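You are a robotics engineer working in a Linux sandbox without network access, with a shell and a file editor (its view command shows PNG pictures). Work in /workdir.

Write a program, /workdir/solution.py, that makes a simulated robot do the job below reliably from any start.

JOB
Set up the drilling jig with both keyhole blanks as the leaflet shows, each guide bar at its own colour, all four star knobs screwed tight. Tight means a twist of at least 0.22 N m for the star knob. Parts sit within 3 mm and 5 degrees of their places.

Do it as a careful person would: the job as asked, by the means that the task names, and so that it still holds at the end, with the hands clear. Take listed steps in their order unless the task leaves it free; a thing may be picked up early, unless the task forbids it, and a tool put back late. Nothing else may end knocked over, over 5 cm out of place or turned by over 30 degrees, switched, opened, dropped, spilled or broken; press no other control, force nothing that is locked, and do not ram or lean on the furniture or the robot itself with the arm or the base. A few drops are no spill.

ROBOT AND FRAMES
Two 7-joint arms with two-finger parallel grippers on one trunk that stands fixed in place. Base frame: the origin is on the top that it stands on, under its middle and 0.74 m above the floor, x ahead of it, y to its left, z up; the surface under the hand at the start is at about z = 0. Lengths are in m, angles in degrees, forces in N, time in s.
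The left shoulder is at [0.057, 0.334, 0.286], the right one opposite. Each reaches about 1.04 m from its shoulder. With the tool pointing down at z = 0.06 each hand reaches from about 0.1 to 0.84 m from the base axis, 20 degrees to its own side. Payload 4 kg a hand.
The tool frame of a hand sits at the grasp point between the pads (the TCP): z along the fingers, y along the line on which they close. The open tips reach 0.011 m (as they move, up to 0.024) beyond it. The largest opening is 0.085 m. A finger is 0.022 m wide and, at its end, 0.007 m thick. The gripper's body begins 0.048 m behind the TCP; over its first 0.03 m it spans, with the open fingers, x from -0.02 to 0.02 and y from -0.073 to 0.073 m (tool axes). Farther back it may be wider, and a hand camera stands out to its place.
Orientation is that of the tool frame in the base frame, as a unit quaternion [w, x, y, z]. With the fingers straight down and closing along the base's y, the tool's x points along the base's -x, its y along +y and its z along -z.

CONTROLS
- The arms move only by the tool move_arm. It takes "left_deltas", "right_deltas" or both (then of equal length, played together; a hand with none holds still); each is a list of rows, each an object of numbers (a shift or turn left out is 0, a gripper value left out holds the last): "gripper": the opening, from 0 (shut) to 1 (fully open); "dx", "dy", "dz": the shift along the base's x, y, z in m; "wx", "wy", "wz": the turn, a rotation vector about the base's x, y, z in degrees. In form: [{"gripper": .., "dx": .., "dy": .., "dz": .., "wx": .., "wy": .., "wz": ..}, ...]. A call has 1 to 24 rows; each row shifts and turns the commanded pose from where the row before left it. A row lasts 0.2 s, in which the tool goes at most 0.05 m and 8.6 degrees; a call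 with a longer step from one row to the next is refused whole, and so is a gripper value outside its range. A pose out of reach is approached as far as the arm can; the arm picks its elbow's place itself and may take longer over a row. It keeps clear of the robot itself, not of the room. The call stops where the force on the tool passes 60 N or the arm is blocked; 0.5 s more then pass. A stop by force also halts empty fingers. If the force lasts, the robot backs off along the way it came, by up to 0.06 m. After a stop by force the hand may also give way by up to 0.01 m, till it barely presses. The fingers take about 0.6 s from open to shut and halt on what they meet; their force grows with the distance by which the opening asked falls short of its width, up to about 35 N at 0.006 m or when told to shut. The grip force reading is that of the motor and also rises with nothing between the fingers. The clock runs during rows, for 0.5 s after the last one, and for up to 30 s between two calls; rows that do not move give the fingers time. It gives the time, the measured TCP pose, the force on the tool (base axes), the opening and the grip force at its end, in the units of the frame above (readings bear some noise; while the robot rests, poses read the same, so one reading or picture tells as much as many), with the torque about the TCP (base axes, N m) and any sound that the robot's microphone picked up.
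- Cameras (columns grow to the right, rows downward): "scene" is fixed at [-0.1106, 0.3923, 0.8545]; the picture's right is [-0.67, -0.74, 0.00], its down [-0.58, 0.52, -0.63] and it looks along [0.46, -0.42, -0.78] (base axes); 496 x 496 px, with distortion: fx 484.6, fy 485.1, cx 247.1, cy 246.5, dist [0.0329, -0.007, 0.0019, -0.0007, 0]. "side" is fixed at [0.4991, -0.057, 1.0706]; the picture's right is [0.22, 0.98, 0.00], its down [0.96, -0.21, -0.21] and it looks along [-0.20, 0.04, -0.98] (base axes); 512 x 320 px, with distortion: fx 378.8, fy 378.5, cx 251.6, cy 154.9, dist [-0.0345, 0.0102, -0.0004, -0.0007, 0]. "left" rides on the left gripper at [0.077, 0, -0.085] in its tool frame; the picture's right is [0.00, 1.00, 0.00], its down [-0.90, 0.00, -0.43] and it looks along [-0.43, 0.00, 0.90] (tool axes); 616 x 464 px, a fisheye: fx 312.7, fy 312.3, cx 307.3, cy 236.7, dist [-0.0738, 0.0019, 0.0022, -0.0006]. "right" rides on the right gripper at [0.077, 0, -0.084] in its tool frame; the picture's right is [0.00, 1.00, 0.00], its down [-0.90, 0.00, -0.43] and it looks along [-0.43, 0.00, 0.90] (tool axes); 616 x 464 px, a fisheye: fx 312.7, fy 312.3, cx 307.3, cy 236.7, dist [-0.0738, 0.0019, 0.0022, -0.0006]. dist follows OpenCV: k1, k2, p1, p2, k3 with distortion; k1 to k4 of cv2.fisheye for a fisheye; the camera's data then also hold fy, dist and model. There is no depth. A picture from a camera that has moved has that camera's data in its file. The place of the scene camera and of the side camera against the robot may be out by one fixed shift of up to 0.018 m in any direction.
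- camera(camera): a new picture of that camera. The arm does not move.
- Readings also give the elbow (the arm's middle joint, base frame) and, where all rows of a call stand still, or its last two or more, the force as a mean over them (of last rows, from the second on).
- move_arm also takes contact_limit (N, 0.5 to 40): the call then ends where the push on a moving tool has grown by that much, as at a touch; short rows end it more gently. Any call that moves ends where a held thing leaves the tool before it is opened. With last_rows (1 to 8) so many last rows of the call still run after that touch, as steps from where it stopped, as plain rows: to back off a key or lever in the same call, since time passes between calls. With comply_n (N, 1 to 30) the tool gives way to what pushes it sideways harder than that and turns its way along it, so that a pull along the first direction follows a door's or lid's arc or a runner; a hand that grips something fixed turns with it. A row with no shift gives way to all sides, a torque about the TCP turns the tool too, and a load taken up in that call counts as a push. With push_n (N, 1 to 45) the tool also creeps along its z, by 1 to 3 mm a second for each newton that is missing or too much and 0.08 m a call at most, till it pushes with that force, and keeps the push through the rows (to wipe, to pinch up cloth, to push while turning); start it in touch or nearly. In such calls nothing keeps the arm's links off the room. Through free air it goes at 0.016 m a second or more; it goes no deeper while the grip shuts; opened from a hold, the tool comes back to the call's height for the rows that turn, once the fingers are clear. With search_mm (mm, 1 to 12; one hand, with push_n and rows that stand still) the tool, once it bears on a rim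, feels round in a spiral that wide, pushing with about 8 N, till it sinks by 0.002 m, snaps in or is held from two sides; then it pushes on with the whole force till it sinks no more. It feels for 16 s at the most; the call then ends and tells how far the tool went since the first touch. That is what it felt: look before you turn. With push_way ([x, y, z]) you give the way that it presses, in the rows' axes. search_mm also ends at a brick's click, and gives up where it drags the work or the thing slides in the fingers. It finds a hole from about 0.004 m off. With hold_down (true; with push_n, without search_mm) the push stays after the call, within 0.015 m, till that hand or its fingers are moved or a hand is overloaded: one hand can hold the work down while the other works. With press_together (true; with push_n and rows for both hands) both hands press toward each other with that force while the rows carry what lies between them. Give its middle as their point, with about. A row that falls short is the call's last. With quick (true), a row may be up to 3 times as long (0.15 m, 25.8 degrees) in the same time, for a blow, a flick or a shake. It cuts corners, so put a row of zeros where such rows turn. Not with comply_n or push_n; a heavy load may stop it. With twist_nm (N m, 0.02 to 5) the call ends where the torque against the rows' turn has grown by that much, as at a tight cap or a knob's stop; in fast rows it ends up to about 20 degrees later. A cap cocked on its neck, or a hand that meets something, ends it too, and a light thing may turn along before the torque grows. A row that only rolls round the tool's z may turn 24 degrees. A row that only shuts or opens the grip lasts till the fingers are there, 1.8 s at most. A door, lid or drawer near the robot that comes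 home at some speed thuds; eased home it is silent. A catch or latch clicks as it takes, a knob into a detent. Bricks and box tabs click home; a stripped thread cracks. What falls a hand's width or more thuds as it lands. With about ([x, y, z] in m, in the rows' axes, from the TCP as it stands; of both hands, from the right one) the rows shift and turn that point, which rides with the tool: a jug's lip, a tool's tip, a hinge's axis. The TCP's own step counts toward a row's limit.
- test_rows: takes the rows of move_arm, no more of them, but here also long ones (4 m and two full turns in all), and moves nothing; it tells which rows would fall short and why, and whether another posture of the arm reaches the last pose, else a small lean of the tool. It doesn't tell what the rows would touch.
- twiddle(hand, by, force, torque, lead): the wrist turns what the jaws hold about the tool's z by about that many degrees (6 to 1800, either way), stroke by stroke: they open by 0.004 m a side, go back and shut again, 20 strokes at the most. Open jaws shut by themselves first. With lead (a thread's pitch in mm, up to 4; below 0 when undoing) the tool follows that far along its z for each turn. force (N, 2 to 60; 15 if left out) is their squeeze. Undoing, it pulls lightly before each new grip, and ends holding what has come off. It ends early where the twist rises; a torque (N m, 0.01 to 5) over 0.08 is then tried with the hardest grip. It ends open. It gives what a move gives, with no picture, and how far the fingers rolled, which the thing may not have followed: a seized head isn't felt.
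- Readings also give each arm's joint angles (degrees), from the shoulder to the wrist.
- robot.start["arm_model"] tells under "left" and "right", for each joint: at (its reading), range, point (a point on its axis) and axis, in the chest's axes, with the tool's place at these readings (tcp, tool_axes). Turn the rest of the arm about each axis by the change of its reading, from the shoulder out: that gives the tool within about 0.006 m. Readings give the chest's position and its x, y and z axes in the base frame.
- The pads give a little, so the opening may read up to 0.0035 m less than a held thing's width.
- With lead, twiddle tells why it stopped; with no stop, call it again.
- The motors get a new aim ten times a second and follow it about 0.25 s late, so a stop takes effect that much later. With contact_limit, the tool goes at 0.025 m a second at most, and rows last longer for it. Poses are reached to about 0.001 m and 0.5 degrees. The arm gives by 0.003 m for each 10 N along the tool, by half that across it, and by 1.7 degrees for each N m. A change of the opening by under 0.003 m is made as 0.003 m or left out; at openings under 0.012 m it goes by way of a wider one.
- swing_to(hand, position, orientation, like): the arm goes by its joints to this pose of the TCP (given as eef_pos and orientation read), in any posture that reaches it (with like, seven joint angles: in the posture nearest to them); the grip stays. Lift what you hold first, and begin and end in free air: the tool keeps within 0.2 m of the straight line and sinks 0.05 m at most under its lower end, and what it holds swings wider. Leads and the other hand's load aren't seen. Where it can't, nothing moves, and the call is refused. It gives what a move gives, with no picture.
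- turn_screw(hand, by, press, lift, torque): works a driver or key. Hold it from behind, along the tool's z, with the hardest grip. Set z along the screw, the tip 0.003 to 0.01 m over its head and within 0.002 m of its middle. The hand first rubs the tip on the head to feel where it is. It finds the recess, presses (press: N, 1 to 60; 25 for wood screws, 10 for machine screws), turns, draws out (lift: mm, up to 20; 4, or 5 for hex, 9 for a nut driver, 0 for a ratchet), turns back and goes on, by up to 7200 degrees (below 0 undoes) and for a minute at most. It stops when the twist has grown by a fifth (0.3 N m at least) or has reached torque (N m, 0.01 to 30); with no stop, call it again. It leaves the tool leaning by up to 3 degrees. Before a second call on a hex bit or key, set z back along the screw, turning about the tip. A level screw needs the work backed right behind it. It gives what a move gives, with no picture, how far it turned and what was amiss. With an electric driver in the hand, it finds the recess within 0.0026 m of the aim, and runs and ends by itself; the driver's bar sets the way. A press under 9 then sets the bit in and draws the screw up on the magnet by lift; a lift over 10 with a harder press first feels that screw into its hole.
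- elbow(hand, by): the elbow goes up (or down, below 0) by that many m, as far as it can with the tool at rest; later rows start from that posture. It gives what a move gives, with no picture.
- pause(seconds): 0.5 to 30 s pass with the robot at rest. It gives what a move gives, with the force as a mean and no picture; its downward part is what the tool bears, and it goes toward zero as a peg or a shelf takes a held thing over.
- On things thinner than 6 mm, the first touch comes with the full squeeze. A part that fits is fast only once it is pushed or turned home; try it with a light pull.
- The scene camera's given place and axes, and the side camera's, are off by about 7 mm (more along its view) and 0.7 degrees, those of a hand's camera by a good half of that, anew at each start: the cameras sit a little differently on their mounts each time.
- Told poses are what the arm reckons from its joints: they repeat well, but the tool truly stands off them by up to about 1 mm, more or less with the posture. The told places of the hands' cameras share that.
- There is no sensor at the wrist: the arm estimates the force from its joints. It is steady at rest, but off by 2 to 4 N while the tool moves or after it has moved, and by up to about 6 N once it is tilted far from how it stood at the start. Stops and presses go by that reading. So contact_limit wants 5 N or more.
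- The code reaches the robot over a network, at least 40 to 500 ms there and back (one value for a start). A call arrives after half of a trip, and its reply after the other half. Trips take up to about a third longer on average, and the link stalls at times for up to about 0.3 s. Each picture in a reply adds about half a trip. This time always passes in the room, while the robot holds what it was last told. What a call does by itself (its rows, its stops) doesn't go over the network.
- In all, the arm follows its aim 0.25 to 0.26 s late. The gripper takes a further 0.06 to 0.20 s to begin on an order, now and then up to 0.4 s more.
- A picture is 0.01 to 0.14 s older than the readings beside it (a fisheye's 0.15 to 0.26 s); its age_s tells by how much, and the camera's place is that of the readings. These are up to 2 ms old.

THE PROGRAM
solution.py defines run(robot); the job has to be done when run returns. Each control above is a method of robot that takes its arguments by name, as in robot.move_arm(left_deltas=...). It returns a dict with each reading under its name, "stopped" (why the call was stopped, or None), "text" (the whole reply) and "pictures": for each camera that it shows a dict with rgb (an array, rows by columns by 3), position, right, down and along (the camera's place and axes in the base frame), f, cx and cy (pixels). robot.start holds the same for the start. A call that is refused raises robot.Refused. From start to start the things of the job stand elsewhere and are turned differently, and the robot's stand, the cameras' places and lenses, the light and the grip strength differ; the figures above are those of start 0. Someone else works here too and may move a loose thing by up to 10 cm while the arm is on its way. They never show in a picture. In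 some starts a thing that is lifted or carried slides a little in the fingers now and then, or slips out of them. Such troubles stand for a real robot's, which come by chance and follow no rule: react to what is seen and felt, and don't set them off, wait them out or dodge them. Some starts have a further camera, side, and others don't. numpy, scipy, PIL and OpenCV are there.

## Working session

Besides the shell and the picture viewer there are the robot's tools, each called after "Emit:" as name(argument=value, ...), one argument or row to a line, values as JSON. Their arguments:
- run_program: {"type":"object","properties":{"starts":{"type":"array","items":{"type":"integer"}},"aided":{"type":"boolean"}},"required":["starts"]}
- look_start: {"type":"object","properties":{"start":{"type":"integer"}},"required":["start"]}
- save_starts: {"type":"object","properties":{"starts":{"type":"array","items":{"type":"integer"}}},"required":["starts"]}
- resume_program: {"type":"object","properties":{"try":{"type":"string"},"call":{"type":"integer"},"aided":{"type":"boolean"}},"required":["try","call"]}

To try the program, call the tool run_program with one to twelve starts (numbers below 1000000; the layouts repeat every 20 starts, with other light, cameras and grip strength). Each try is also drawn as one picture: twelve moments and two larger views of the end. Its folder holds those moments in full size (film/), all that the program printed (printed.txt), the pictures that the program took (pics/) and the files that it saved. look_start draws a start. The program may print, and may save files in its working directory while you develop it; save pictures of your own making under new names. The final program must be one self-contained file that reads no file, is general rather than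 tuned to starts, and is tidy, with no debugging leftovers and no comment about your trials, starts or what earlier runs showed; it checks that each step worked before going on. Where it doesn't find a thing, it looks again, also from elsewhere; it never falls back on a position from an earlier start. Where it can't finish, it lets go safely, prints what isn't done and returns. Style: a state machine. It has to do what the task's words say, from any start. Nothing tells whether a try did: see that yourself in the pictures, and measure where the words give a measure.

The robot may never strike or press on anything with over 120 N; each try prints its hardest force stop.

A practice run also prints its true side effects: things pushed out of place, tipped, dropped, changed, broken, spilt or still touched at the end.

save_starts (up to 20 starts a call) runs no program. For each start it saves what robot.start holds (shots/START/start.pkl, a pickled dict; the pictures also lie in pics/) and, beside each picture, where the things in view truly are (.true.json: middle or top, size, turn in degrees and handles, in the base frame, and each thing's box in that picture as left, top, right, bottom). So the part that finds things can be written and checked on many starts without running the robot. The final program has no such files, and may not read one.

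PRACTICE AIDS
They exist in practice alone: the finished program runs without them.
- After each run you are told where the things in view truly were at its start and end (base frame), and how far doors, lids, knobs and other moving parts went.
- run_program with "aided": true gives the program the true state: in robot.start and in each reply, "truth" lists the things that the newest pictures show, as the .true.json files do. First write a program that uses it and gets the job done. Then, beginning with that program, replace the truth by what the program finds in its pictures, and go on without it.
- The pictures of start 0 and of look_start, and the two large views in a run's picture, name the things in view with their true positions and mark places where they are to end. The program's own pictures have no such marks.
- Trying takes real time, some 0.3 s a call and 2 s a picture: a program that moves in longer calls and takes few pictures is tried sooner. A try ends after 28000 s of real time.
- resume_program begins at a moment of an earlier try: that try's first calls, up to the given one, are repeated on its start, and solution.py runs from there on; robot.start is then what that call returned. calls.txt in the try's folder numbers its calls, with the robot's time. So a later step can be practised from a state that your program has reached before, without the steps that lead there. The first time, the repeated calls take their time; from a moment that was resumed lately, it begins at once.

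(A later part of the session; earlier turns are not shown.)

```bash
cd /workdir && cat src/8*
```

```text
# ---------------------------------------------------------------- the job

# seat: the part's final pose in the plate's frame.  entry: how far above it the part first meets the jig.
# caught: below this height it is guided and needs no more searching.
Step = namedtuple("Step", "kind seat entry caught")


def steps(kind, places, z, entry, caught):
    return [Step(kind, shift(x * MM, y * MM, z * MM), entry * MM, caught * MM) for x, y in places]


LAYER, BAR_TOP, BUSH_SINK = 9.7, 57.0, 9.5
PIN_TOP = PIN_FOOT + PIN.height / MM
LEAFLET_STEPS = (
    steps(PIN, PIN_HOLES, PIN_FOOT, PLATE_TOP - PIN_FOOT, 8)
    + steps(STRIP, [(x, 0) for x in ROW.values()], PLATE_TOP, STUD_TOP - PLATE_TOP, 3)
    + [step for z in PLATE_TOP + LAYER * np.array([1, 2]) for step in steps(BLANK, [(1.0, 0)], z, PIN_TOP - z, 2)]
    + [step for colour, x in ROW.items() for step in steps(BARS[colour], [(x, 0)], BAR_TOP - 29, STUD_TOP - BAR_TOP + 29, 3)]
    + steps(BUSH, [(x, side * BUSH_Y[colour]) for colour, x in ROW.items() for side in (1, -1)],
            BAR_TOP - BUSH_SINK, BUSH_SINK, 6)
    + steps(KNOB, STUDS, BAR_TOP, STUD_TOP - BAR_TOP, 9))

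SURVEY_PLACES = [(x, y) for y in (0.33, 0.1, -0.15, -0.4) for x in (-0.15, 0.15)]
IN_HAND = np.array([2 * MM, 0.4 * MM, 1 * MM, 0.005, 0.02, 0.005])      # how freely a held thing is fitted, tool axes
SLIDES = 0.0, 6 * MM, -6 * MM       # along the pads, from where it is sought
PLATE_PLAY = np.array([0.8 * MM, 0.8 * MM, 0.4 * MM, 0.001, 0.001, 0.004])
PUSH_FITS = 25, 45      # N, for pins and bushes
THREAD_PITCH = 1.25     # mm
TIGHT = 0.45            # N m, twice what the job asks for
MOST_SETBACKS = 14      # for one part

Lead = namedtuple("Lead", "kind place")     # something worth a close look


class State(Enum):
    CALIBRATE = auto()
    SURVEY = auto()
    NEXT_STEP = auto()
    FIND = auto()
    STUDY = auto()
    PLAN = auto()
    MAKE_ROOM = auto()
    PICK = auto()
    LINE_UP = auto()
    SEAT = auto()
    SCREW = auto()
    SET_DOWN = auto()
    LET_GO = auto()
    CHECK = auto()
    RECOVER = auto()
    FINISH = auto()
    STOPPED = auto()


class Job:
    """The state machine: each state is a method that gives the next state."""

    def __init__(self, robot):
        self.robot, self.cell = robot, Cell(robot)
        self.todo = list(LEAFLET_STEPS)
        self.album, self.leads = [], {}     # the pictures of the last survey; for each kind, where to look
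        self.dismissed = []     # places at which the part that is sought has proved not to be
        self.picture = self.sighting = self.plan_made = None
        self.block = None       # the pose of the pins' block
        self.in_block = False   # the part is a pin that stands in that block
        self.held = None        # the pose of the part in the tool's frame
        self.home = None        # the tool's pose with that part seated
        self.relaying = False   # the part is on its way to the table, not to the jig
        self.unchecked = False  # a part has been let go on the jig, but not yet judged
        self.mishap = False     # something has been lost from the fingers, so parts may lie anyhow
        self.setbacks = self.surveys = 0

    def run(self, state=State.CALIBRATE):
        while state is not State.STOPPED:
            try:
                state = getattr(self, state.name.lower())()
            except Setback as setback:
                print(f"{state.name}: {setback}")
                state = State.RECOVER
            checkpoint(self, state)  # DEV

    @property
    def step(self):
        return self.todo[0]

    @property
    def arm(self):
        return self.cell.arm

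    def screens(self):
        """What hides the table, or shows colours that are not those of loose parts."""
        return self.cell.furniture() + placed(self.cell.jig, self.cell.plate)

    def ground(self):
        """The screens, and what else a small part is known to be able to lie on."""
        return self.screens() + (placed(PIN_BLOCK.solids, self.block) if self.step.kind is PIN and self.block is not None else [])

    # ------------------------------------------------------------ getting to know the table

    def calibrate(self):
        """Find the plate, then learn above it how each hand's camera sits."""
        cell, pictures = self.cell, self.robot.start["pictures"]
        if not any(arm.calibrated for arm in cell.arms):
            if self.setbacks:
                for arm in cell.arms:
                    arm.glide(shift(z=0.015) @ arm.aim @ turn(z=-arm.sense * np.sign(arm.joints[6]) * 50 * DEG))
                pictures = {name: self.robot.camera(camera=name)["pictures"][name] for name in pictures}
            found = [hit for data in pictures.values() for hit in spot_plate(Picture(data), Grid((0.3, 0), 0.8, 4 * MM))]
            if not found:
                raise Setback("the plate isn't in sight")
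            cell.plate = max(found, key=lambda hit: hit[0])[1]
        for arm in cell.arms:
            if not arm.calibrated:
                self.album += cell.calibrate(arm)
        return State.SURVEY

    def lookouts(self, near):
        """Places from above which the table can be seen, the nearest first; they differ in each survey."""
        places = [np.r_[place + self.cell.random.normal(0, 0.04 * min(self.surveys, 2), 2), 0] for place in SURVEY_PLACES]
        return sorted(apply(self.cell.plate, places), key=lambda place: np.linalg.norm(place - near))

    def survey(self):
        """Look over the whole table from high up."""
        cell = self.cell
        if self.surveys:
            self.album = []
        for place in self.lookouts(self.arm.shoulder):
            try:
                self.album.append(cell.view(place, 0.38))
            except Setback as setback:
                print("survey:", setback)
        cell.leaflets = cell.leaflets or find_leaflets(self.album, cell.plate, cell.furniture())
        self.leads, self.dismissed, self.surveys = {}, [], self.surveys + 1
        return State.FIND if self.surveys > 1 else State.NEXT_STEP

    def surveyed(self, kind):
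        """Where the survey shows something like this kind, the likeliest first."""
        area, spacing = WORK_AREA.at(self.cell.plate), 0.02 if kind in RIMS else 0.035
        pitch = (1.5 if kind is PIN else 2.5) * MM
        hits = [(score, T) for picture in self.album
                for score, T in spot(kind, picture, Grid(picture.eye, 0.3, pitch), self.screens(), 0.45, self.mishap)
                if area.distance(T[None, :3, 3])[0] < 0]
        ranked = sorted(((score + 0.02 * sum(apart(T, other) < spacing for _, other in hits)
                          - max(0.0, apart(T, self.cell.plate) - 0.4), T) for score, T in hits), key=lambda hit: -hit[0])
        kept = []
        for _, T in ranked:
            if all(apart(T, other) > spacing for other in kept):
                kept.append(T)
        return [Lead(kind, T[:3, 3]) for T in kept[:7]]

    def leads_to(self, kind):
        if kind not in self.leads:
            sought = [kind] if kind is not PIN else [PIN_BLOCK, PIN] if self.surveys > 1 else [PIN_BLOCK]
            self.leads[kind] = [lead for each in sought for lead in self.surveyed(each)]
        return self.leads[kind]

    def strike_off(self, sought, T):
        """Forget the leads that point to the thing at T."""
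        leads, within = self.leads_to(self.step.kind), np.inf if sought is PIN_BLOCK else 0.02
        leads[:] = [lead for lead in leads if lead.kind is not sought or apart(pose(lead.place), T) > within]

    def expect(self, place):
        """Look for the part near this place next; a stray pin waits until those in the block are out of the way."""
        kind = self.step.kind
        leads = self.leads_to(kind)
        leads.insert(sum(lead.kind is PIN_BLOCK for lead in leads), Lead(kind, place * [1, 1, 0]))
        self.dismissed = []

    # ------------------------------------------------------------ finding one part

    def next_step(self):
        self.setbacks, self.dismissed, self.cell.failed_grips = 0, [], []
        if not self.todo:
            return State.FINISH
        note(f"== {len(LEAFLET_STEPS) - len(self.todo)} {self.step.kind.name} call {self.robot.n}")  # DEV
        return State.FIND

    def is_new(self, kind, T):
        return all(apart(pose(middle_of(kind, T)), pose(place)) > 0.01 for place in self.dismissed)

    def find(self):
        """Look closely at the likeliest place for the next part."""
        kind, cell = self.step.kind, self.cell
        leads = self.leads_to(kind)
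        if self.setbacks > MOST_SETBACKS:
            return State.FINISH
        if not leads:
            print(f"no {kind.name} is known of; looking over the table again")
            self.setbacks += 3
            return State.SURVEY
        sought, place = lead = leads.pop(0)
        self.picture = cell.view(place, 0.2 if sought in RIMS else 0.23)
        seen = examine(sought, self.picture, place, self.ground() if sought is PIN else self.screens(), 0.15, self.mishap)
        T = next((T for T in seen if sought is PIN_BLOCK or self.is_new(sought, T)), None)
        if T is not None:
            leads.insert(0, lead)
            self.strike_off(sought, pose(middle_of(sought, T)))
            leads.insert(0, Lead(sought, middle_of(sought, T)))
        if T is None or apart(pose(leads[0].place), pose(place)) > 0.035:
            self.dismissed += [place] * (sought is not PIN_BLOCK)
            return State.FIND
        self.in_block, cell.pins = sought is PIN_BLOCK, []
        if self.in_block:
            self.block, pins = T, find_pins(self.picture, T)
            fresh = [pin for pin in pins if self.is_new(PIN, pin)]
            if not fresh:
                leads.pop(0)
                return State.FIND
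            T = fresh[self.setbacks // 2 % len(fresh)]
            cell.pins = [box.at(other) for other in pins if other is not T for box in PIN.solids]
        self.behold(T)
        doubtful = sought in RIMS and (self.mishap or self.setbacks or attitude(T) != UPRIGHT or level_of(kind, T) > 2 * MM)
        return State.STUDY if doubtful else State.PLAN

    def behold(self, T):
        """Note where the part is, and what the last close picture shows round it."""
        kind, middle = self.step.kind, middle_of(self.step.kind, T)
        knobs = [other for other in examine(KNOB, self.picture, middle, self.screens(), 0.1)
                 if apart(pose(middle_of(KNOB, other)), pose(middle)) > 0.015]
        level = level_of(kind, T) if kind in RIMS and not self.in_block else 0.0
        clutter = clutter_round(self.picture, middle, self.screens() + placed(kind.solids, T), level)
        self.sighting = Sighting(T, clutter, [box.at(other) for other in knobs for box in KNOB.solids])

    def study(self):
        """Look at a small part from two more sides, to tell which way up it is and what it lies on."""
        kind, cell, T = self.step.kind, self.cell, self.sighting.pose
        middle, rims, pictures = middle_of(kind, T), apply(T, RIMS[kind]).reshape(-1, 3), [self.picture]
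        toward = np.arctan2(*(cell.plate[:3, 3] - middle)[1::-1])
        for bearing in toward + np.array([-45, 45, 135, -135, 0, 90, -90]) * DEG:
            if len(pictures) < 3:
                try:
                    picture = cell.view(apply(planar(*middle[:2], bearing), [0.085, 0, 0]), 0.2)
                    pictures += [picture] * bool(picture.shows(rims, cell.furniture()).mean() > 0.95)
                except Setback as setback:
                    print("looking from another side:", setback)
        fit = locate(kind, pictures, middle, self.ground())
        note(f"   studied {len(pictures)} {mm(middle_of(kind, fit.pose))} tilt {np.arccos(np.clip(fit.pose[2, 2], -1, 1)) / DEG:.0f} level {level_of(kind, fit.pose) * 1e3:.1f} {fit.score:.2f}")  # DEV
        if fit.score < least_fit(kind, fit.pose) - 0.06:
            self.dismissed.append(middle)
            raise Setback(f"that is no {kind.name}, or it has been moved")
        self.behold(fit.pose)
        return State.PLAN

    def plan(self):
        self.plan_made = seating_plan(self.cell, self.step.kind, self.sighting, self.cell.plate @ self.step.seat)
        self.relaying = self.plan_made is None
        return State.MAKE_ROOM if self.relaying else State.PICK

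    def make_room(self):
        """No hand can take the part straight to its seat: find free table on which to put it for a better grip."""
        kind, seat, T = self.step.kind, self.cell.plate @ self.step.seat, self.sighting.pose
        if best_plan(self.cell, self.sighting, holds_on(kind, T), [T], self.sighting.clutter):
            for place in self.lookouts(T[:3, 3])[:5]:
                floor = not_bare(self.cell.view(place, 0.38), self.screens())
                self.plan_made = relay_plan(self.cell, kind, self.sighting, seat, floor)
                if self.plan_made:
                    self.setbacks += 1
                    return State.PICK
        leads = self.leads_to(kind)
        leads[:] = leads[1:] + leads[:1]
        self.dismissed += [middle_of(kind, T)] * (len(leads) > 1)
        raise Setback(f"no hand can take the {kind.name} from where it is")

    # ------------------------------------------------------------ moving one part

    def pick(self):
        """Measure the part again from just above, go down round it, shut the fingers and lift it."""
        (kind, _, entry, _), cell, (_, arm, grip, T, _) = self.step, self.cell, self.plan_made
        p = self.plan_made; note(f"   plan {arm.name} cost {p.cost:.1f} grip {show(grip.tool @ POINTING_DOWN)}" + f" relay to {show(p.goal)}" * self.relaying)  # DEV
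        cell.failed_grips.append(T @ grip.tool)
        cell.travel(arm, HOVER @ T @ grip.tool, opening=grip.width + 2 * grip.gap)
        picture = cell.look()
        if self.in_block:
            fit = measure(PIN_BLOCK, picture, self.block, 3 * MM, cell.pins + placed(PIN.solids, T))
            fit = fit._replace(pose=fit.pose @ inverse(self.block) @ T)
        elif kind in RIMS:
            fit = settle(kind, [picture], T)
        else:
            fit = measure(kind, picture, T, 4 * MM, self.screens())
        note(f"   again {show(inverse(T) @ fit.pose)} {fit.score:.2f} {fit.count}")  # DEV
        spin = rotation_between(T, fit.pose)[2] * bool(kind.period or attitude(T) == LYING)
        if fit.score < 0.5 or apart(fit.pose, T) > 4.5 * MM or abs(spin) > 15 * DEG:
            raise Setback(f"the {kind.name} isn't where it was")
        T = pose(np.r_[fit.pose[:2, 3], T[2, 3]], (turn(z=spin) @ T)[:3, :3])
        arm.glide(shift(z=0.035) @ T @ grip.tool)
        if arm.move(T @ grip.tool, 5 * MM, contact_limit=7) and (arm.T - T @ grip.tool)[2, 3] > 2 * MM:
            raise Setback("the fingers met something")
        tool = arm.T
        arm.grip(0.0)
        note(f"   gripped {arm.opening * 1e3:.1f} off {show(inverse(T @ grip.tool) @ tool)}")  # DEV
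        if not self.holding():
            self.dismissed += [middle_of(kind, T)] * (arm.opening < 2 * MM)
            raise Setback(f"the fingers didn't close on the {kind.name}")
        slip = inverse(tool) @ T @ grip.tool        # the pads put right all but what lies in their plane
        self.held = shift(slip[0, 3], 0, slip[2, 3]) @ turn(y=rotation_between(np.eye(4), slip)[1]) @ inverse(grip.tool)
        self.plan_made = self.plan_made._replace(source=T)
        self.strike_off(kind, pose(middle_of(kind, T)))
        arm.rise(max(0.03, entry + 0.01))
        self.confirm_hold()
        return State.SET_DOWN if self.relaying else State.LINE_UP

    def holding(self):
        return -4.5 * MM < self.arm.opening - self.plan_made.grip.width < 2.5 * MM

    def confirm_hold(self):
        if not self.holding():
            raise Setback(f"the {self.step.kind.name} has left the fingers")

    def load(self):
        return placed(self.step.kind.solids, self.held)

    def line_up(self):
        """Carry the part over its seat, and measure it and the plate in one picture."""
        (kind, _, entry, _), arm, cell = self.step, self.arm, self.cell
        seat = inverse(cell.plate) @ self.plan_made.goal
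        cell.travel(arm, shift(z=entry + 0.015) @ arm.plate @ seat @ inverse(self.held), self.load())
        picture, T = cell.look(), arm.T @ self.held
        self.confirm_hold()
        plate = picture.fit(PLATE.edges, arm.plate, PLATE_PLAY, (4, 3, 2), placed(cell.jig[1:], arm.plate) + placed(kind.solids, T))
        note(f"   at seat {mm((plate.pose @ seat - arm.plate @ seat)[:3, 3])} {plate.score:.2f} {plate.count} open {arm.opening * 1e3:.1f} call {self.robot.n}")  # DEV
        if kind not in RIMS:        # it may have slid in the fingers
            fits = [picture.fit(kind.edges, arm.T @ shift(x) @ self.held, IN_HAND, (6, 4, 2), frame=arm.T) for x in SLIDES]
            part = max(fits, key=lambda fit: fit.score + 0.05 * (fit is fits[0]))
            note(f"   held {show(inverse(arm.T) @ part.pose @ inverse(self.held))} {' '.join(f'{f.score:.2f}' for f in fits)} {part.count}")  # DEV
            if part.score > 0.6:
                self.held = inverse(arm.T) @ part.pose
            elif part.score < 0.5 and self.setbacks < 3:
                self.put_back()
                raise Setback(f"the {kind.name} isn't held as it should be")
        seen = plate.pose if plate.score > 0.8 else arm.plate
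        self.home = planar(*seen[:2, 3], heading(seen)) @ seat @ inverse(self.held)
        return State.SEAT

    def height(self):
        return self.arm.T[2, 3] - self.home[2, 3]

    def seat(self):
        """Lower the part; wherever it is held up, feel round for the way on."""
        (kind, _, entry, caught), arm = self.step, self.arm
        arm.glide(shift(z=entry + 7 * MM) @ self.home)
        if kind is BLANK:       # the pins stand loose and may lean in: circling takes it past their tops
            way = np.c_[np.tile(circle(1.5 * MM, corners=8), (6, 1)), entry + np.linspace(2 * MM, -4 * MM, 48)]
            arm.follow([shift(*point) @ self.home for point in way[:-1]] + [shift(z=way[-1, 2]) @ self.home],
                       free=False, contact_limit=12)
        for searches in range(4):
            arm.lower(self.home[2, 3] - 3 * MM, 8)
            note(f"   down {show(arm.T @ inverse(self.home)).split(']')[1]}] {mm((arm.T - self.home)[:3, 3])} F {arm.force}")  # DEV
            self.confirm_hold()
            if self.height() < caught:
                return State.SCREW if kind is KNOB else State.LET_GO
            if searches < 3:
                arm.press(12, search_mm=4)
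                note(f"   searched {show(arm.T @ inverse(self.home)).split(']')[1]}] {mm((arm.T - self.home)[:3, 3])} F {arm.force}")  # DEV
        raise Setback(f"the {kind.name} doesn't go home")

    def screw(self):
        """Start the thread, try it with a light pull, then screw the knob down."""
        arm = self.arm
        arm.follow([arm.aim @ turn(z=angle) for angle in np.linspace(0, FIRST_TURN, 11)[1:]], push_n=6)
        before = self.height()
        note(f"   turned {mm((arm.T - self.home)[:3, 3])} q7 {arm.joints[6] / DEG:.0f}")  # DEV
        arm.move(shift(z=8 * MM) @ arm.aim, MM, contact_limit=12)
        arm.forget_aim()
        note(f"   pulled {mm((arm.T - self.home)[:3, 3])}")  # DEV
        self.confirm_hold()
        if self.height() > before + 3 * MM:
            raise Setback("the thread hasn't caught")
        self.held = None
        for _ in range(8):
            try:
                reply = arm.call("twiddle", hand=arm.name, by=1800, force=25, torque=TIGHT, lead=THREAD_PITCH)
                note(f"   twiddle {mm((arm.T - self.home)[:3, 3])} {reply['fingers rolled']} {reply['stopped']}")  # DEV
                arm.forget_aim()
                arm.shut = False
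                if "torque asked for" in str(reply["stopped"]):
                    return State.LET_GO
            except Setback as setback:
                print("screwing:", setback)
        self.setbacks = MOST_SETBACKS
        raise Setback("the knob doesn't get tight")

    def set_down(self):
        """Put the part on the table, or back where it was."""
        arm, goal = self.arm, self.plan_made.goal
        T = goal @ inverse(self.held)
        self.cell.travel(arm, shift(z=0.035) @ T, self.load())
        self.confirm_hold()
        arm.lower(T[2, 3] - 8 * MM, 6)
        note(f"   set down {mm((arm.T - T)[:3, 3])}")  # DEV
        if self.in_block and (arm.T - T)[2, 3] > 8 * MM:
            arm.press(10, search_mm=4)
        self.expect(middle_of(self.step.kind, goal))
        return State.LET_GO

    def release(self):
        if self.arm.shut:
            self.arm.grip(max(self.arm.opening, self.plan_made.grip.width) + 5 * MM)
        self.held = None

    def let_go(self):
        self.unchecked = not self.relaying
        self.release()
        self.arm.rise(0.035 if self.step.kind in RIMS else 0.05)
        return State.FIND if self.relaying else State.CHECK

    def check(self):
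        """Small parts are felt for, large ones looked at; one that isn't in its place is sought again."""
        (kind, seat, *_), cell = self.step, self.cell
        place = apply(cell.plate, seat[:3, 3])
        if kind in RIMS:
            above = self.feel_top()
            good = -2.5 * MM < above < 1.8 * MM
            self.setbacks += MOST_SETBACKS * (kind is KNOB and above > 0 and not good)      # it must not be pulled off its thread
        else:
            good = self.shows_seated(cell.look()) or self.shows_seated(cell.view(place, 0.24))
        self.unchecked = False
        if not good:
            self.lose(place)
            raise Setback(f"the {kind.name} isn't in its place")
        cell.jig = cell.jig + placed(kind.solids, seat)
        self.todo.pop(0)
        return State.NEXT_STEP

    def shows_seated(self, picture):
        kind, T = self.step.kind, self.arm.plate @ self.step.seat
        fit = measure(kind, picture, T, 5 * MM, placed(STUD_SOLIDS, self.arm.plate))
        note(f"   check {show(inverse(T) @ fit.pose)} {fit.score:.2f} {fit.count}")  # DEV
        off = max(apart(fit.pose, T), abs((fit.pose - T)[2, 3]) - MM, 0.04 * abs(rotation_between(T, fit.pose)[2]))
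        return fit.score > 0.5 and off < min(2.0 + 0.3 * self.setbacks, 2.8) * MM

    def feel_top(self):
        """Put the shut fingertips on the part and press it home if need be; gives how much too high it stands."""
        kind, seat, *_ = self.step
        arm, T = touching_plan(self.cell, apply(seat, kind.height * UP))
        self.cell.travel(arm, shift(z=0.017) @ T, opening=0.0)
        met = arm.lower(T[2, 3] - 4 * MM, 6)
        for force in PUSH_FITS if met and kind is not KNOB else ():
            if (arm.T - T)[2, 3] > MM:
                note(f"   high {(arm.T - T)[2, 3] * 1e3:.1f}")  # DEV
                arm.press(force)
        above = (arm.T - T)[2, 3]
        note(f"   felt {above * 1e3:.1f} {met}")  # DEV
        arm.rise(0.025)
        return above

    # ------------------------------------------------------------ trouble and the end

    def lose(self, place):
        self.mishap = True
        self.expect(place)

    def put_back(self):
        self.relaying, self.plan_made = True, self.plan_made._replace(goal=self.plan_made.source)

    def recover(self):
        """Get the hand clear, then go on from what it holds, or look for the part again."""
        arm, self.setbacks = self.arm, self.setbacks + 1
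        if self.setbacks > (MOST_SETBACKS + 4 if self.surveys else 4):
            return State.FINISH
        if arm is None:
            return State.CALIBRATE
        note(f"   recover call {self.robot.n} at {show(arm.T @ POINTING_DOWN)} open {arm.opening * 1e3:.1f}")  # DEV
        arm.forget_aim()
        low = arm.T[2, 3] < 0.14
        if self.held is not None:
            place = middle_of(self.step.kind, arm.T @ self.held)
            stuck = self.holding() and low and arm.move(HOVER @ arm.aim, 0.01, contact_limit=30)
            if not stuck and self.holding():
                if self.relaying or self.setbacks % 3 == 0 or self.setbacks > MOST_SETBACKS:
                    self.put_back()
                    return State.SET_DOWN
                return State.LINE_UP
            self.lose(place)
        self.release()
        if low:
            arm.move(HOVER @ arm.aim, 0.01, contact_limit=30)
        return State.CHECK if self.unchecked else State.FIND if self.surveys else State.CALIBRATE

    def finish(self):
        """Let go of anything still held, say what isn't done, and take the hands out of the way."""
        if self.todo:
            print("Not done:", ", ".join(step.kind.name for step in self.todo))
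        actions = [self.put_down] * (self.held is not None)
        for action in actions + [partial(self.cell.park, arm) for arm in self.cell.arms if self.arm]:
            try:
                action()
            except Setback as setback:
                print("finishing:", setback)
        return State.STOPPED

    def put_down(self):
        self.arm.lower(0.02, 6)
        self.let_go()


def run(robot):
    Job(robot).run()
```

```bash
cd /workdir && cat src/5* src/6*
```

```text
# ---------------------------------------------------------------- one arm

class Setback(Exception):
    """A step did not work; the state machine looks again and retries."""


Posture = namedtuple("Posture", "joints slack links")
ROW_KEYS = ("dx", "dy", "dz", "wx", "wy", "wz")


def tool_pose(position, yaw, pitch=0.0):
    """A tool that points down; pitch leans its wrist toward the side of its camera."""
    return shift(*position) @ turn(z=yaw) @ turn(y=-pitch) @ POINTING_DOWN


def between(A, B, step):
    """Poses from A (left out) to B, one for each row."""
    way, spin = B[:3, 3] - A[:3, 3], rotation_between(A, B)
    count = int(np.ceil(max(1, np.linalg.norm(way) / step, np.linalg.norm(spin) / (7 * DEG))))
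    return [pose(A[:3, 3] + t * way, (turn(*(t * spin)) @ A)[:3, :3]) for t in np.arange(1, count + 1) / count]


def angle_about(axis, a, b):
    return np.arctan2(axis @ np.cross(a, b), a @ b)


class Arm:
    """Moves one hand, and keeps track of the pose that it was last told."""

    def __init__(self, robot, readings, name):
        self.robot, self.readings, self.name = robot, readings, name
        model = robot.start["arm_model"][name]
        chest = pose(robot.start["chest position"], np.array(robot.start["chest axes"]).T)
        points = apply(chest, model["point"] + [model["tcp"]])
        self.hinges = list(zip(points, np.array(model["axis"]) @ chest[:3, :3].T, np.array(model["at"]) * DEG))
        self.tool = chest @ pose(model["tcp"], Rotation.from_matrix(np.array(model["tool_axes"]).T).as_matrix())
        self.shoulder = np.r_[points[0, :2], points[1, 2]]
        self.upper, self.fore, self.last = np.linalg.norm(np.diff(points[1::2], axis=0), axis=1)
        self.sense = -np.sign(model["axis"][0][2])
        self.aim, self.doubt = self.T, 0.0
        self.mount, self.grey = np.eye(4), np.zeros(3)
        self.plate = None       # the plate's pose as this arm reckons it
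        self.calibrated = self.parked = False
        self.shut = False       # the fingers have been told to shut

    @property
    def T(self):
        w, *xyz = self.readings[self.name + "_orientation"]
        return pose(self.readings[self.name + "_eef_pos"], Rotation.from_quat(xyz + [w]).as_matrix())

    @property
    def opening(self):
        return self.readings[self.name + "_opening"]

    @property
    def joints(self):
        return np.array(self.readings[self.name + "_joint angles"]) * DEG

    @property
    def force(self):
        return np.array(self.readings[self.name + "_wrist_force"])

    def bearing(self, T):
        wrist = T[:3, 3] - self.last * T[:3, 2] - self.shoulder
        return np.arctan2(wrist[1], wrist[0])

    def posture(self, T):
        """The joint angles for a tool pose with the elbow up, the reach to spare, and the elbow and wrist."""
        wrist = T[:3, 3] - self.last * T[:3, 2]
        way = wrist - self.shoulder
        span = np.linalg.norm(way)
        slack = min(span - 0.262, self.upper + self.fore - 0.008 - span, np.hypot(*way[:2]) - 0.1)
        lift = np.arccos(np.clip((span ** 2 + self.upper ** 2 - self.fore ** 2) / (2 * span * self.upper), -1, 1))
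        hinge = unit(np.cross(UP, way))
        upper = (turn(*(-lift * hinge))[:3, :3]) @ way / span
        elbow = self.shoulder + self.upper * upper
        fore = unit(wrist - elbow)
        bend = unit(np.cross(fore, T[:3, 2]))
        bend *= np.sign(bend @ hinge + 1e-9)
        joints = np.array([-self.sense * self.bearing(T), angle_about(hinge, UP, upper), 0,
                           angle_about(hinge, upper, fore), self.sense * angle_about(fore, hinge, bend),
                           angle_about(bend, fore, T[:3, 2]), self.sense * angle_about(T[:3, 2], bend, -T[:3, 1])])
        return Posture(joints, min(slack, (112 * DEG - abs(joints[5])) * 0.3), (elbow, wrist))

    def forward(self, joints):
        """The tool's pose, and the elbow and wrist, at these joint angles."""
        T, points = np.eye(4), []
        for (point, axis, zero), angle in zip(self.hinges, joints):
            points.append(apply(T, point))
            T = T @ shift(*point) @ turn(*((angle - zero) * axis)) @ shift(*-point)
        return T @ self.tool, (points[3], points[5])

    def spine(self, links):
        """Points along the middle of the upper arm and the forearm."""
        elbow, wrist = links
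        return np.vstack([np.linspace(self.shoulder, elbow, 7)[2:], np.linspace(elbow, wrist, 7)[1:]])

    def call(self, control, **arguments):
        try:
            reply = getattr(self.robot, control)(**arguments)
        except self.robot.Refused as refusal:
            raise Setback(f"{control} was refused: {refusal}") from None
        self.readings.update({key: value for key, value in reply.items() if key != "pictures"})
        return reply

    def rows(self, poses):
        steps = zip([self.aim] + poses, poses)
        return [dict(zip(ROW_KEYS, map(float, np.r_[B[:3, 3] - A[:3, 3], rotation_between(A, B) / DEG])))
                for A, B in steps]

    def forget_aim(self):
        self.aim, self.doubt = self.T, 10.0

    def follow(self, poses, free=True, opening=None, **options):
        """Run through the poses, one row each; gives why the arm stopped, or None.

        After a free move the reading scatters about the aim, so it refines what is known of the aim.
        """
        while poses:
            part, poses = poses[:24], poses[24:]
            rows = self.rows(part)
            if opening is not None:
                rows[0]["gripper"], self.shut = float(np.clip(opening / FULL_OPENING, 0, 1)), opening == 0
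            stopped = self.call("move_arm", **{self.name + "_deltas": rows}, **options)["stopped"]
            if stopped or "push_n" in options or "comply_n" in options:
                self.forget_aim()
                return stopped
            self.aim = part[-1]
        if free:
            gain = (self.doubt + 0.05) / (self.doubt + 1.05)
            self.aim = pose(self.aim[:3, 3] + gain * (self.T - self.aim)[:3, 3],
                            (turn(*gain * rotation_between(self.aim, self.T)) @ self.aim)[:3, :3])
            self.doubt = gain
        return None

    def move(self, goal, step=0.025, **options):
        return self.follow(between(self.aim, goal, step), **options)

    def glide(self, goal, step=0.025, **options):
        """A straight move on which nothing should be met."""
        stopped = self.move(goal, step, **options)
        if stopped:
            raise Setback("stopped on the way: " + stopped)

    def grip(self, opening):
        self.follow([self.aim], free=False, opening=opening)

    def swing(self, goal, joints):
        x, y, z, w = Rotation.from_matrix(goal[:3, :3]).as_quat()
        stopped = self.call("swing_to", hand=self.name, position=goal[:3, 3].tolist(), orientation=[w, x, y, z],
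                            like=(joints / DEG).tolist())["stopped"]
        self.forget_aim()
        if stopped:
            raise Setback("stopped on the way: " + stopped)

    def press(self, force, **options):
        """Push straight down until the hand sinks no further."""
        self.follow([self.aim] * (2 if options else 10), push_n=force, push_way=[0, 0, -1], **options)

    def lower(self, z, limit):
        """Go straight down to height z; gives whether something was met before that."""
        return bool(self.move(shift(z=min(z - self.aim[2, 3], -MM)) @ self.aim, 4 * MM, contact_limit=limit))

    def rise(self, by, **options):
        """Go straight up; after a push the aim lies deeper than the hand, so a second move may be needed."""
        goal = shift(z=by) @ self.aim
        for _ in range(2):
            self.glide(goal, 0.01, **options)
            if abs((self.T - goal)[2, 3]) < 3 * MM:
                break

    def solids(self):
        elbow, wrist = self.forward(self.joints)[1]
        return [rod(self.shoulder, elbow, 0.05), rod(elbow, wrist, 0.05)] + placed(HAND_BODY, self.T)


# ---------------------------------------------------------------- both arms among the obstacles

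BODY_POINTS = np.vstack([box.skin(20 * MM) for box in HAND_BODY])
LOW_THINGS = 0.032      # loose parts and their holders are all lower than this
IMPOSSIBLE = 100.0      # a cost that rules a choice out


@lru_cache(maxsize=64)
def finger_points(opening, pitch):
    return np.vstack([box.skin(pitch) for box in finger_boxes(opening)])


def penalty(room, wanted, needed):
    """A cost that rises as the room shrinks below what is wanted, and is impossible below what is needed."""
    return 4 * max(0.0, 1 - room / wanted) ** 2 + (IMPOSSIBLE + 1e4 * (needed - room) if room < needed else 0)


Way = namedtuple("Way", "corners postures")     # from one end of a route: straight moves, then swings


class Router:
    """Finds a clear way for one hand: straight up, by swings of the joints, and straight down."""

    def __init__(self, cell, arm, goal, load, opening):
        self.cell, self.arm, self.ends = cell, arm, (arm.aim, goal)
        self.boxes = cell.obstacles() + cell.other(arm).solids()
        self.cloud = np.vstack([BODY_POINTS] + [box.skin(8 * MM) for box in load]
                               + [finger_points(round(width, 3), 12 * MM) for width in (arm.opening, opening)])
        self.end_rooms = [clearance(apply(T, self.cloud), self.boxes) for T in self.ends]
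        self.slack = min(0.0, arm.posture(arm.aim).slack - 0.005)
        self.link_room = min(0.005, cell.link_room(arm, arm.forward(arm.joints)[1]) - 0.005)
        self.hang = -min(apply(pose(rotation=T[:3, :3]), self.cloud)[:, 2].min() for T in self.ends)
        self.height = self.hang + max(box.T[2, 3] + box.half[2] for box in cell.jig) + 0.022 + 0.03 * (cell.failed_flights % 4)

    def clear(self, T):
        """Whether the hand has room at T; near the ends it needs no more than it has there."""
        needed = min([0.012] + [room - 2 * MM + 0.1 * np.linalg.norm((T - end)[:3, 3])
                                for end, room in zip(self.ends, self.end_rooms)])
        return clearance(apply(T, self.cloud), self.boxes) >= needed

    def can_glide(self, corners):
        poses = [T for A, B in zip(corners, corners[1:]) if not np.allclose(A, B) for T in between(A, B, 0.015)]
        return all(posture.slack >= self.slack and abs(posture.joints[6]) < 173 * DEG and self.clear(T)
                   for T, posture in zip(poses, map(self.arm.posture, poses)))

    @staticmethod
    def sweep(a, b):
        """About how far the hand goes between two postures."""
        return (np.abs(b - a) * [0.6, 0.6, 0.4, 0.5, 0.3, 0.3, 0.12]).max()

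    def can_swing(self, a, b):
        return all(apply(T, self.cloud)[:, 2].min() >= LOW_THINGS + 0.025 and self.clear(T)
                   and self.cell.link_room(self.arm, links) >= self.link_room
                   for T, links in map(self.arm.forward, np.linspace(a, b, int(self.sweep(a, b) / 0.015) + 2)[1:-1]))

    def way_up(self, side, attempt):
        arm, T = self.arm, self.ends[side]
        aside = shift(*self.cell.random.normal(0, 0.04, 2)) @ T if attempt > 3 else T
        top = shift(z=max(0.0, self.height + [0, 0.04, 0.1, 0.17][attempt % 4] - T[2, 3])) @ aside
        joints = arm.posture(top).joints
        if side == 0:
            joints = arm.joints + wrap(joints - arm.posture(T).joints)
        return Way([T, aside, top], [joints]) if self.can_glide([T, aside, top]) else None

    def way_to(self, joints, ways):
        near = sorted(ways, key=lambda way: self.sweep(way.postures[-1], joints))[:3]
        return next((Way(way.corners, way.postures + [joints]) for way in near if self.can_swing(way.postures[-1], joints)), None)

    def stopover(self):
        """A random clear posture somewhere between the ends."""
        arm, uniform = self.arm, self.cell.random.uniform
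        low, high = np.sort([arm.bearing(T) for T in self.ends]) + np.array([-15, 15]) * DEG
        place = apply(planar(*arm.shoulder[:2], uniform(low, high)), [uniform(0.12, 0.55), 0, self.height + uniform(0, 0.3)])
        T = tool_pose(place, uniform(0, 2 * np.pi))
        joints, slack, _ = arm.posture(T)
        return joints if slack > 0 and max(abs(joints[0]), abs(joints[6])) < 168 * DEG and self.clear(T) else None

    def route(self, tries):
        """The straight moves out, the postures to swing through and the straight moves in; None if there is no way."""
        start, goal = self.ends
        near = apart(start, goal) < 0.03 and np.linalg.norm(rotation_between(start, goal)) < 20 * DEG
        if near and min(start[2, 3], goal[2, 3]) - self.hang > LOW_THINGS + 0.01 and self.can_glide(self.ends):
            return [], [], [goal]
        trees = [], []
        for attempt in range(tries):
            stopover = self.stopover() if attempt > 3 and attempt % 5 else None
            for side in (0, 1):
                if stopover is not None:
                    way = self.way_to(stopover, trees[side])
                else:
                    way = self.way_up(side, attempt) if attempt < 4 or attempt % 5 == 0 else None
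                if way:
                    trees[side].append(way)
                    if other := self.way_to(way.postures[-1], trees[1 - side]):
                        out, into = (other, way) if side else (way, other)
                        return out.corners, out.postures + into.postures[::-1], into.corners[::-1]
        return None


class Cell:
    """Chooses poses and paths for the hands; one works while the other is parked."""

    def __init__(self, robot):
        self.robot, self.readings = robot, dict(robot.start)
        self.arms = [Arm(robot, self.readings, name) for name in ("left", "right")]
        self.arm = None
        self.plate = np.eye(4)
        self.leaflets = []
        self.jig = PLATE.solids + STUD_SOLIDS       # in the plate's frame; grows as parts go on
        self.pins = []                              # the pins that still stand in their block
        self.failed_grips = []                      # tool poses at which taking a part didn't work
        self.failed_flights = 0                     # in a row; each makes the next go higher
        self.random = np.random.default_rng(0)

    def other(self, arm):
        return self.arms[arm is self.arms[0]]

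    def furniture(self):
        bases = [cylinder(52, (0, 350)).at(shift(*arm.shoulder[:2])) for arm in self.arms]
        return TRUNK + bases + self.leaflets

    def obstacles(self):
        unknown = [] if self.leaflets else [ANY_LEAFLET]
        return self.furniture() + placed(self.jig + [WALL] + FAR_ENDS + unknown, self.plate) + self.pins

    def link_room(self, arm, links):
        return clearance(arm.spine(links), TRUNK + [WALL.at(self.plate)] + self.leaflets, 0.1) - 0.05

    def reach_cost(self, arm, T):
        """How awkward the pose is for this arm: reach, wrist range, and its links near the trunk or the wall."""
        joints, slack, links = arm.posture(T)
        return (penalty(slack, 0.04, 0.0) + penalty(np.pi - abs(joints[6]), 40 * DEG, 12 * DEG)
                + penalty(abs(joints[5]), 20 * DEG, 0.0) + penalty(self.link_room(arm, links), 0.03, 0.005))

    def body_cost(self, T, boxes, wanted=0.015):
        return penalty(clearance(apply(T, BODY_POINTS), boxes, wanted), wanted, 4 * MM)

    def air_cost(self, T):
        """How near to anything the open hand would be at T."""
        boxes, fingers = self.obstacles(), apply(T, finger_points(FULL_OPENING, 12 * MM))
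        return self.body_cost(T, boxes, 0.03) + penalty(clearance(fingers, boxes), 0.03, 0.01)

    def change_cost(self, arm, T):
        """The bother of getting there: waking a parked arm, and turning the wrist."""
        return 1.5 * (arm is not self.arm) + 0.25 * abs(arm.posture(T).joints[6] - arm.joints[6])

    # ------------------------------------------------------------ paths

    def fly(self, arm, goal, load=(), opening=None, tries=150):
        """Take the hand, with the boxes it holds (tool frame), through free air to the goal."""
        route = Router(self, arm, goal, load, arm.opening if opening is None else opening).route(tries)
        if route is None:
            raise Setback("no clear path")
        out, postures, into = route
        self.failed_flights += 1
        for T in out:
            if not np.allclose(T, arm.aim, atol=MM):
                arm.glide(T)
        hops = [joints for a, b in zip(postures, postures[1:]) if a is not b
                for joints in np.linspace(a, b, int(np.abs(b - a)[:2].max() / (55 * DEG)) + 2)[1:]]
        for joints in hops:
            arm.swing(into[0] if joints is hops[-1] else arm.forward(joints)[0], joints)
        for A, B in zip(into, into[1:-1]):
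            if not np.allclose(A, B, atol=MM) and not np.allclose(B, goal, atol=MM):
                arm.glide(B)
        arm.glide(goal, opening=opening)
        if np.linalg.norm((arm.T - goal)[:3, 3]) > 5 * MM or np.linalg.norm(rotation_between(arm.T, goal)) > 3 * DEG:
            arm.forget_aim()
            raise Setback("the hand fell short")
        self.failed_flights = 0

    def travel(self, arm, goal, load=(), opening=None):
        self.park(self.other(arm))
        self.arm, arm.parked = arm, False
        self.fly(arm, goal, load, opening)

    def park(self, arm):
        """Swing an arm to its own side, as far round as it has plenty of room."""
        if arm.parked:
            return
        outward, places = np.sign(arm.shoulder[1] - self.other(arm).shoulder[1]), []
        for radius, z in [(0.3, 0.3), (0.22, 0.43)]:
            for bearing in np.arange(-45, 91, 15):
                place = apply(planar(*arm.shoulder[:2], outward * bearing * DEG), [radius, 0, z])
                poses = [tool_pose(place, yaw) for yaw in np.arange(0, 360, 20) * DEG]
                costs = [self.reach_cost(arm, T) + self.change_cost(arm, T) + self.air_cost(T) for T in poses]
                if np.median(costs) > 8:
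                    break
                places.append((-bearing, z, poses[np.argmin(costs)]))
        for *_, T in sorted(places, key=lambda place: place[:2])[:4]:
            try:
                self.fly(arm, T)
                arm.parked = True
                return
            except Setback as setback:
                print("parking elsewhere:", setback)
        raise Setback(f"the {arm.name} arm can't move aside")

    # ------------------------------------------------------------ looking

    def look(self):
        """A picture by the working hand, once it is at rest."""
        arm = self.arm
        arm.call("pause", seconds=0.5)
        data = arm.call("camera", camera=arm.name)["pictures"][arm.name]
        in_the_way = placed(finger_boxes(arm.opening) + [PALM], arm.T) + self.other(arm).solids()[:2]
        return Picture(data, arm.mount, arm.grey, in_the_way)

    def view(self, point, height):
        """A picture from about `height` straight above the point, by whichever hand gets there best."""
        options = []
        for yaw, (extra, back, pitch, cost) in itertools.product(
                np.arange(0, 360, 15) * DEG + self.random.uniform(0, 15 * DEG),
                [(0, 0, -12, 0), (0.04, 0, -12, 1), (0.02, 0.025, 0, 1.5), (0.05, -0.02, -25, 3), (0.09, 0.02, -8, 3),
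                 (0.04, 0.08, 12, 5), (0.06, 0.13, 25, 8)]):
            T = tool_pose((0, 0, 0), yaw, pitch * DEG)
            eye = apply(planar(*point[:2], yaw), [-back, 0, height + extra])
            T[:3, 3] = eye - T[:3, :3] @ CAMERA_AT
            options += [(cost + self.reach_cost(arm, T) + self.change_cost(arm, T), arm, T)
                        for arm in self.arms if arm.calibrated]
        chosen = []
        for arm in self.arms:
            costed = []
            for cost, _, T in sorted((option for option in options if option[1] is arm), key=lambda option: option[0]):
                if cost < IMPOSSIBLE and sum(other[0] < cost for other in costed) < 2:
                    costed.append((cost + self.air_cost(T), arm, T))
            chosen += sorted(costed, key=lambda option: option[0])[:2]
        for cost, arm, T in sorted(chosen, key=lambda option: option[0]):
            if cost < IMPOSSIBLE:
                try:
                    self.travel(arm, T, opening=FULL_OPENING)
                    return self.look()
                except Setback as setback:
                    print("looking from elsewhere:", setback)
        raise Setback("no hand can look there")

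    def calibrate(self, arm):
        """Turn the wrist alone above the plate to learn how the camera sits; gives the pictures."""
        toward = unit(np.r_[(arm.shoulder - self.plate[:3, 3])[:2], 0])
        places = [np.r_[self.plate[:2, 3], 0.19] + toward * d for d in (0, 0.03, -0.03, 0.06, -0.06, 0.09, 0.12, 0.15)]
        places = [place for place in places if arm.posture(tool_pose(place, 0)).slack > 0.03]
        if not places:
            raise Setback("the plate is out of reach")
        bearing = arm.bearing(tool_pose(places[0], 0))
        rolls = np.array([125, 0, -125]) * DEG * np.sign(arm.joints[6] + 1e-6)
        goals = [tool_pose(places[0], bearing + np.pi - arm.sense * roll) for roll in rolls]
        self.travel(arm, goals[0], opening=FULL_OPENING)
        joints, views = arm.posture(goals[0]).joints, []
        for roll, goal in zip(rolls, goals):
            arm.swing(goal, np.r_[joints[:6], roll])
            picture = self.look()
            found = measure_plate(picture, self.plate)
            if found is not None:
                views.append((picture, found))
        if len(views) < 2:
            raise Setback("the plate isn't in the pictures")
        mount, plate, error = solve_mount(views)
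        note(f"{arm.name} camera: {mm(mount[:3, 3])} plate {show(plate)} {error:.2f} {len(views)}")  # DEV
        if error > 0.6:
            raise Setback("the pictures of the plate disagree")
        middle = apply(plate, np.c_[circle(25 * MM), np.full(24, PLATE_TOP * MM)])
        arm.mount, arm.grey = mount, np.median([picture.colour_at(middle) for picture, _ in views
                                                if picture.shows(middle).any()], axis=0)
        self.plate = arm.plate = planar(*plate[:2, 3], heading(plate))
        arm.calibrated = True
        for picture, _ in views:
            picture.regrade(arm.grey)
        return [picture for picture, _ in views]
```

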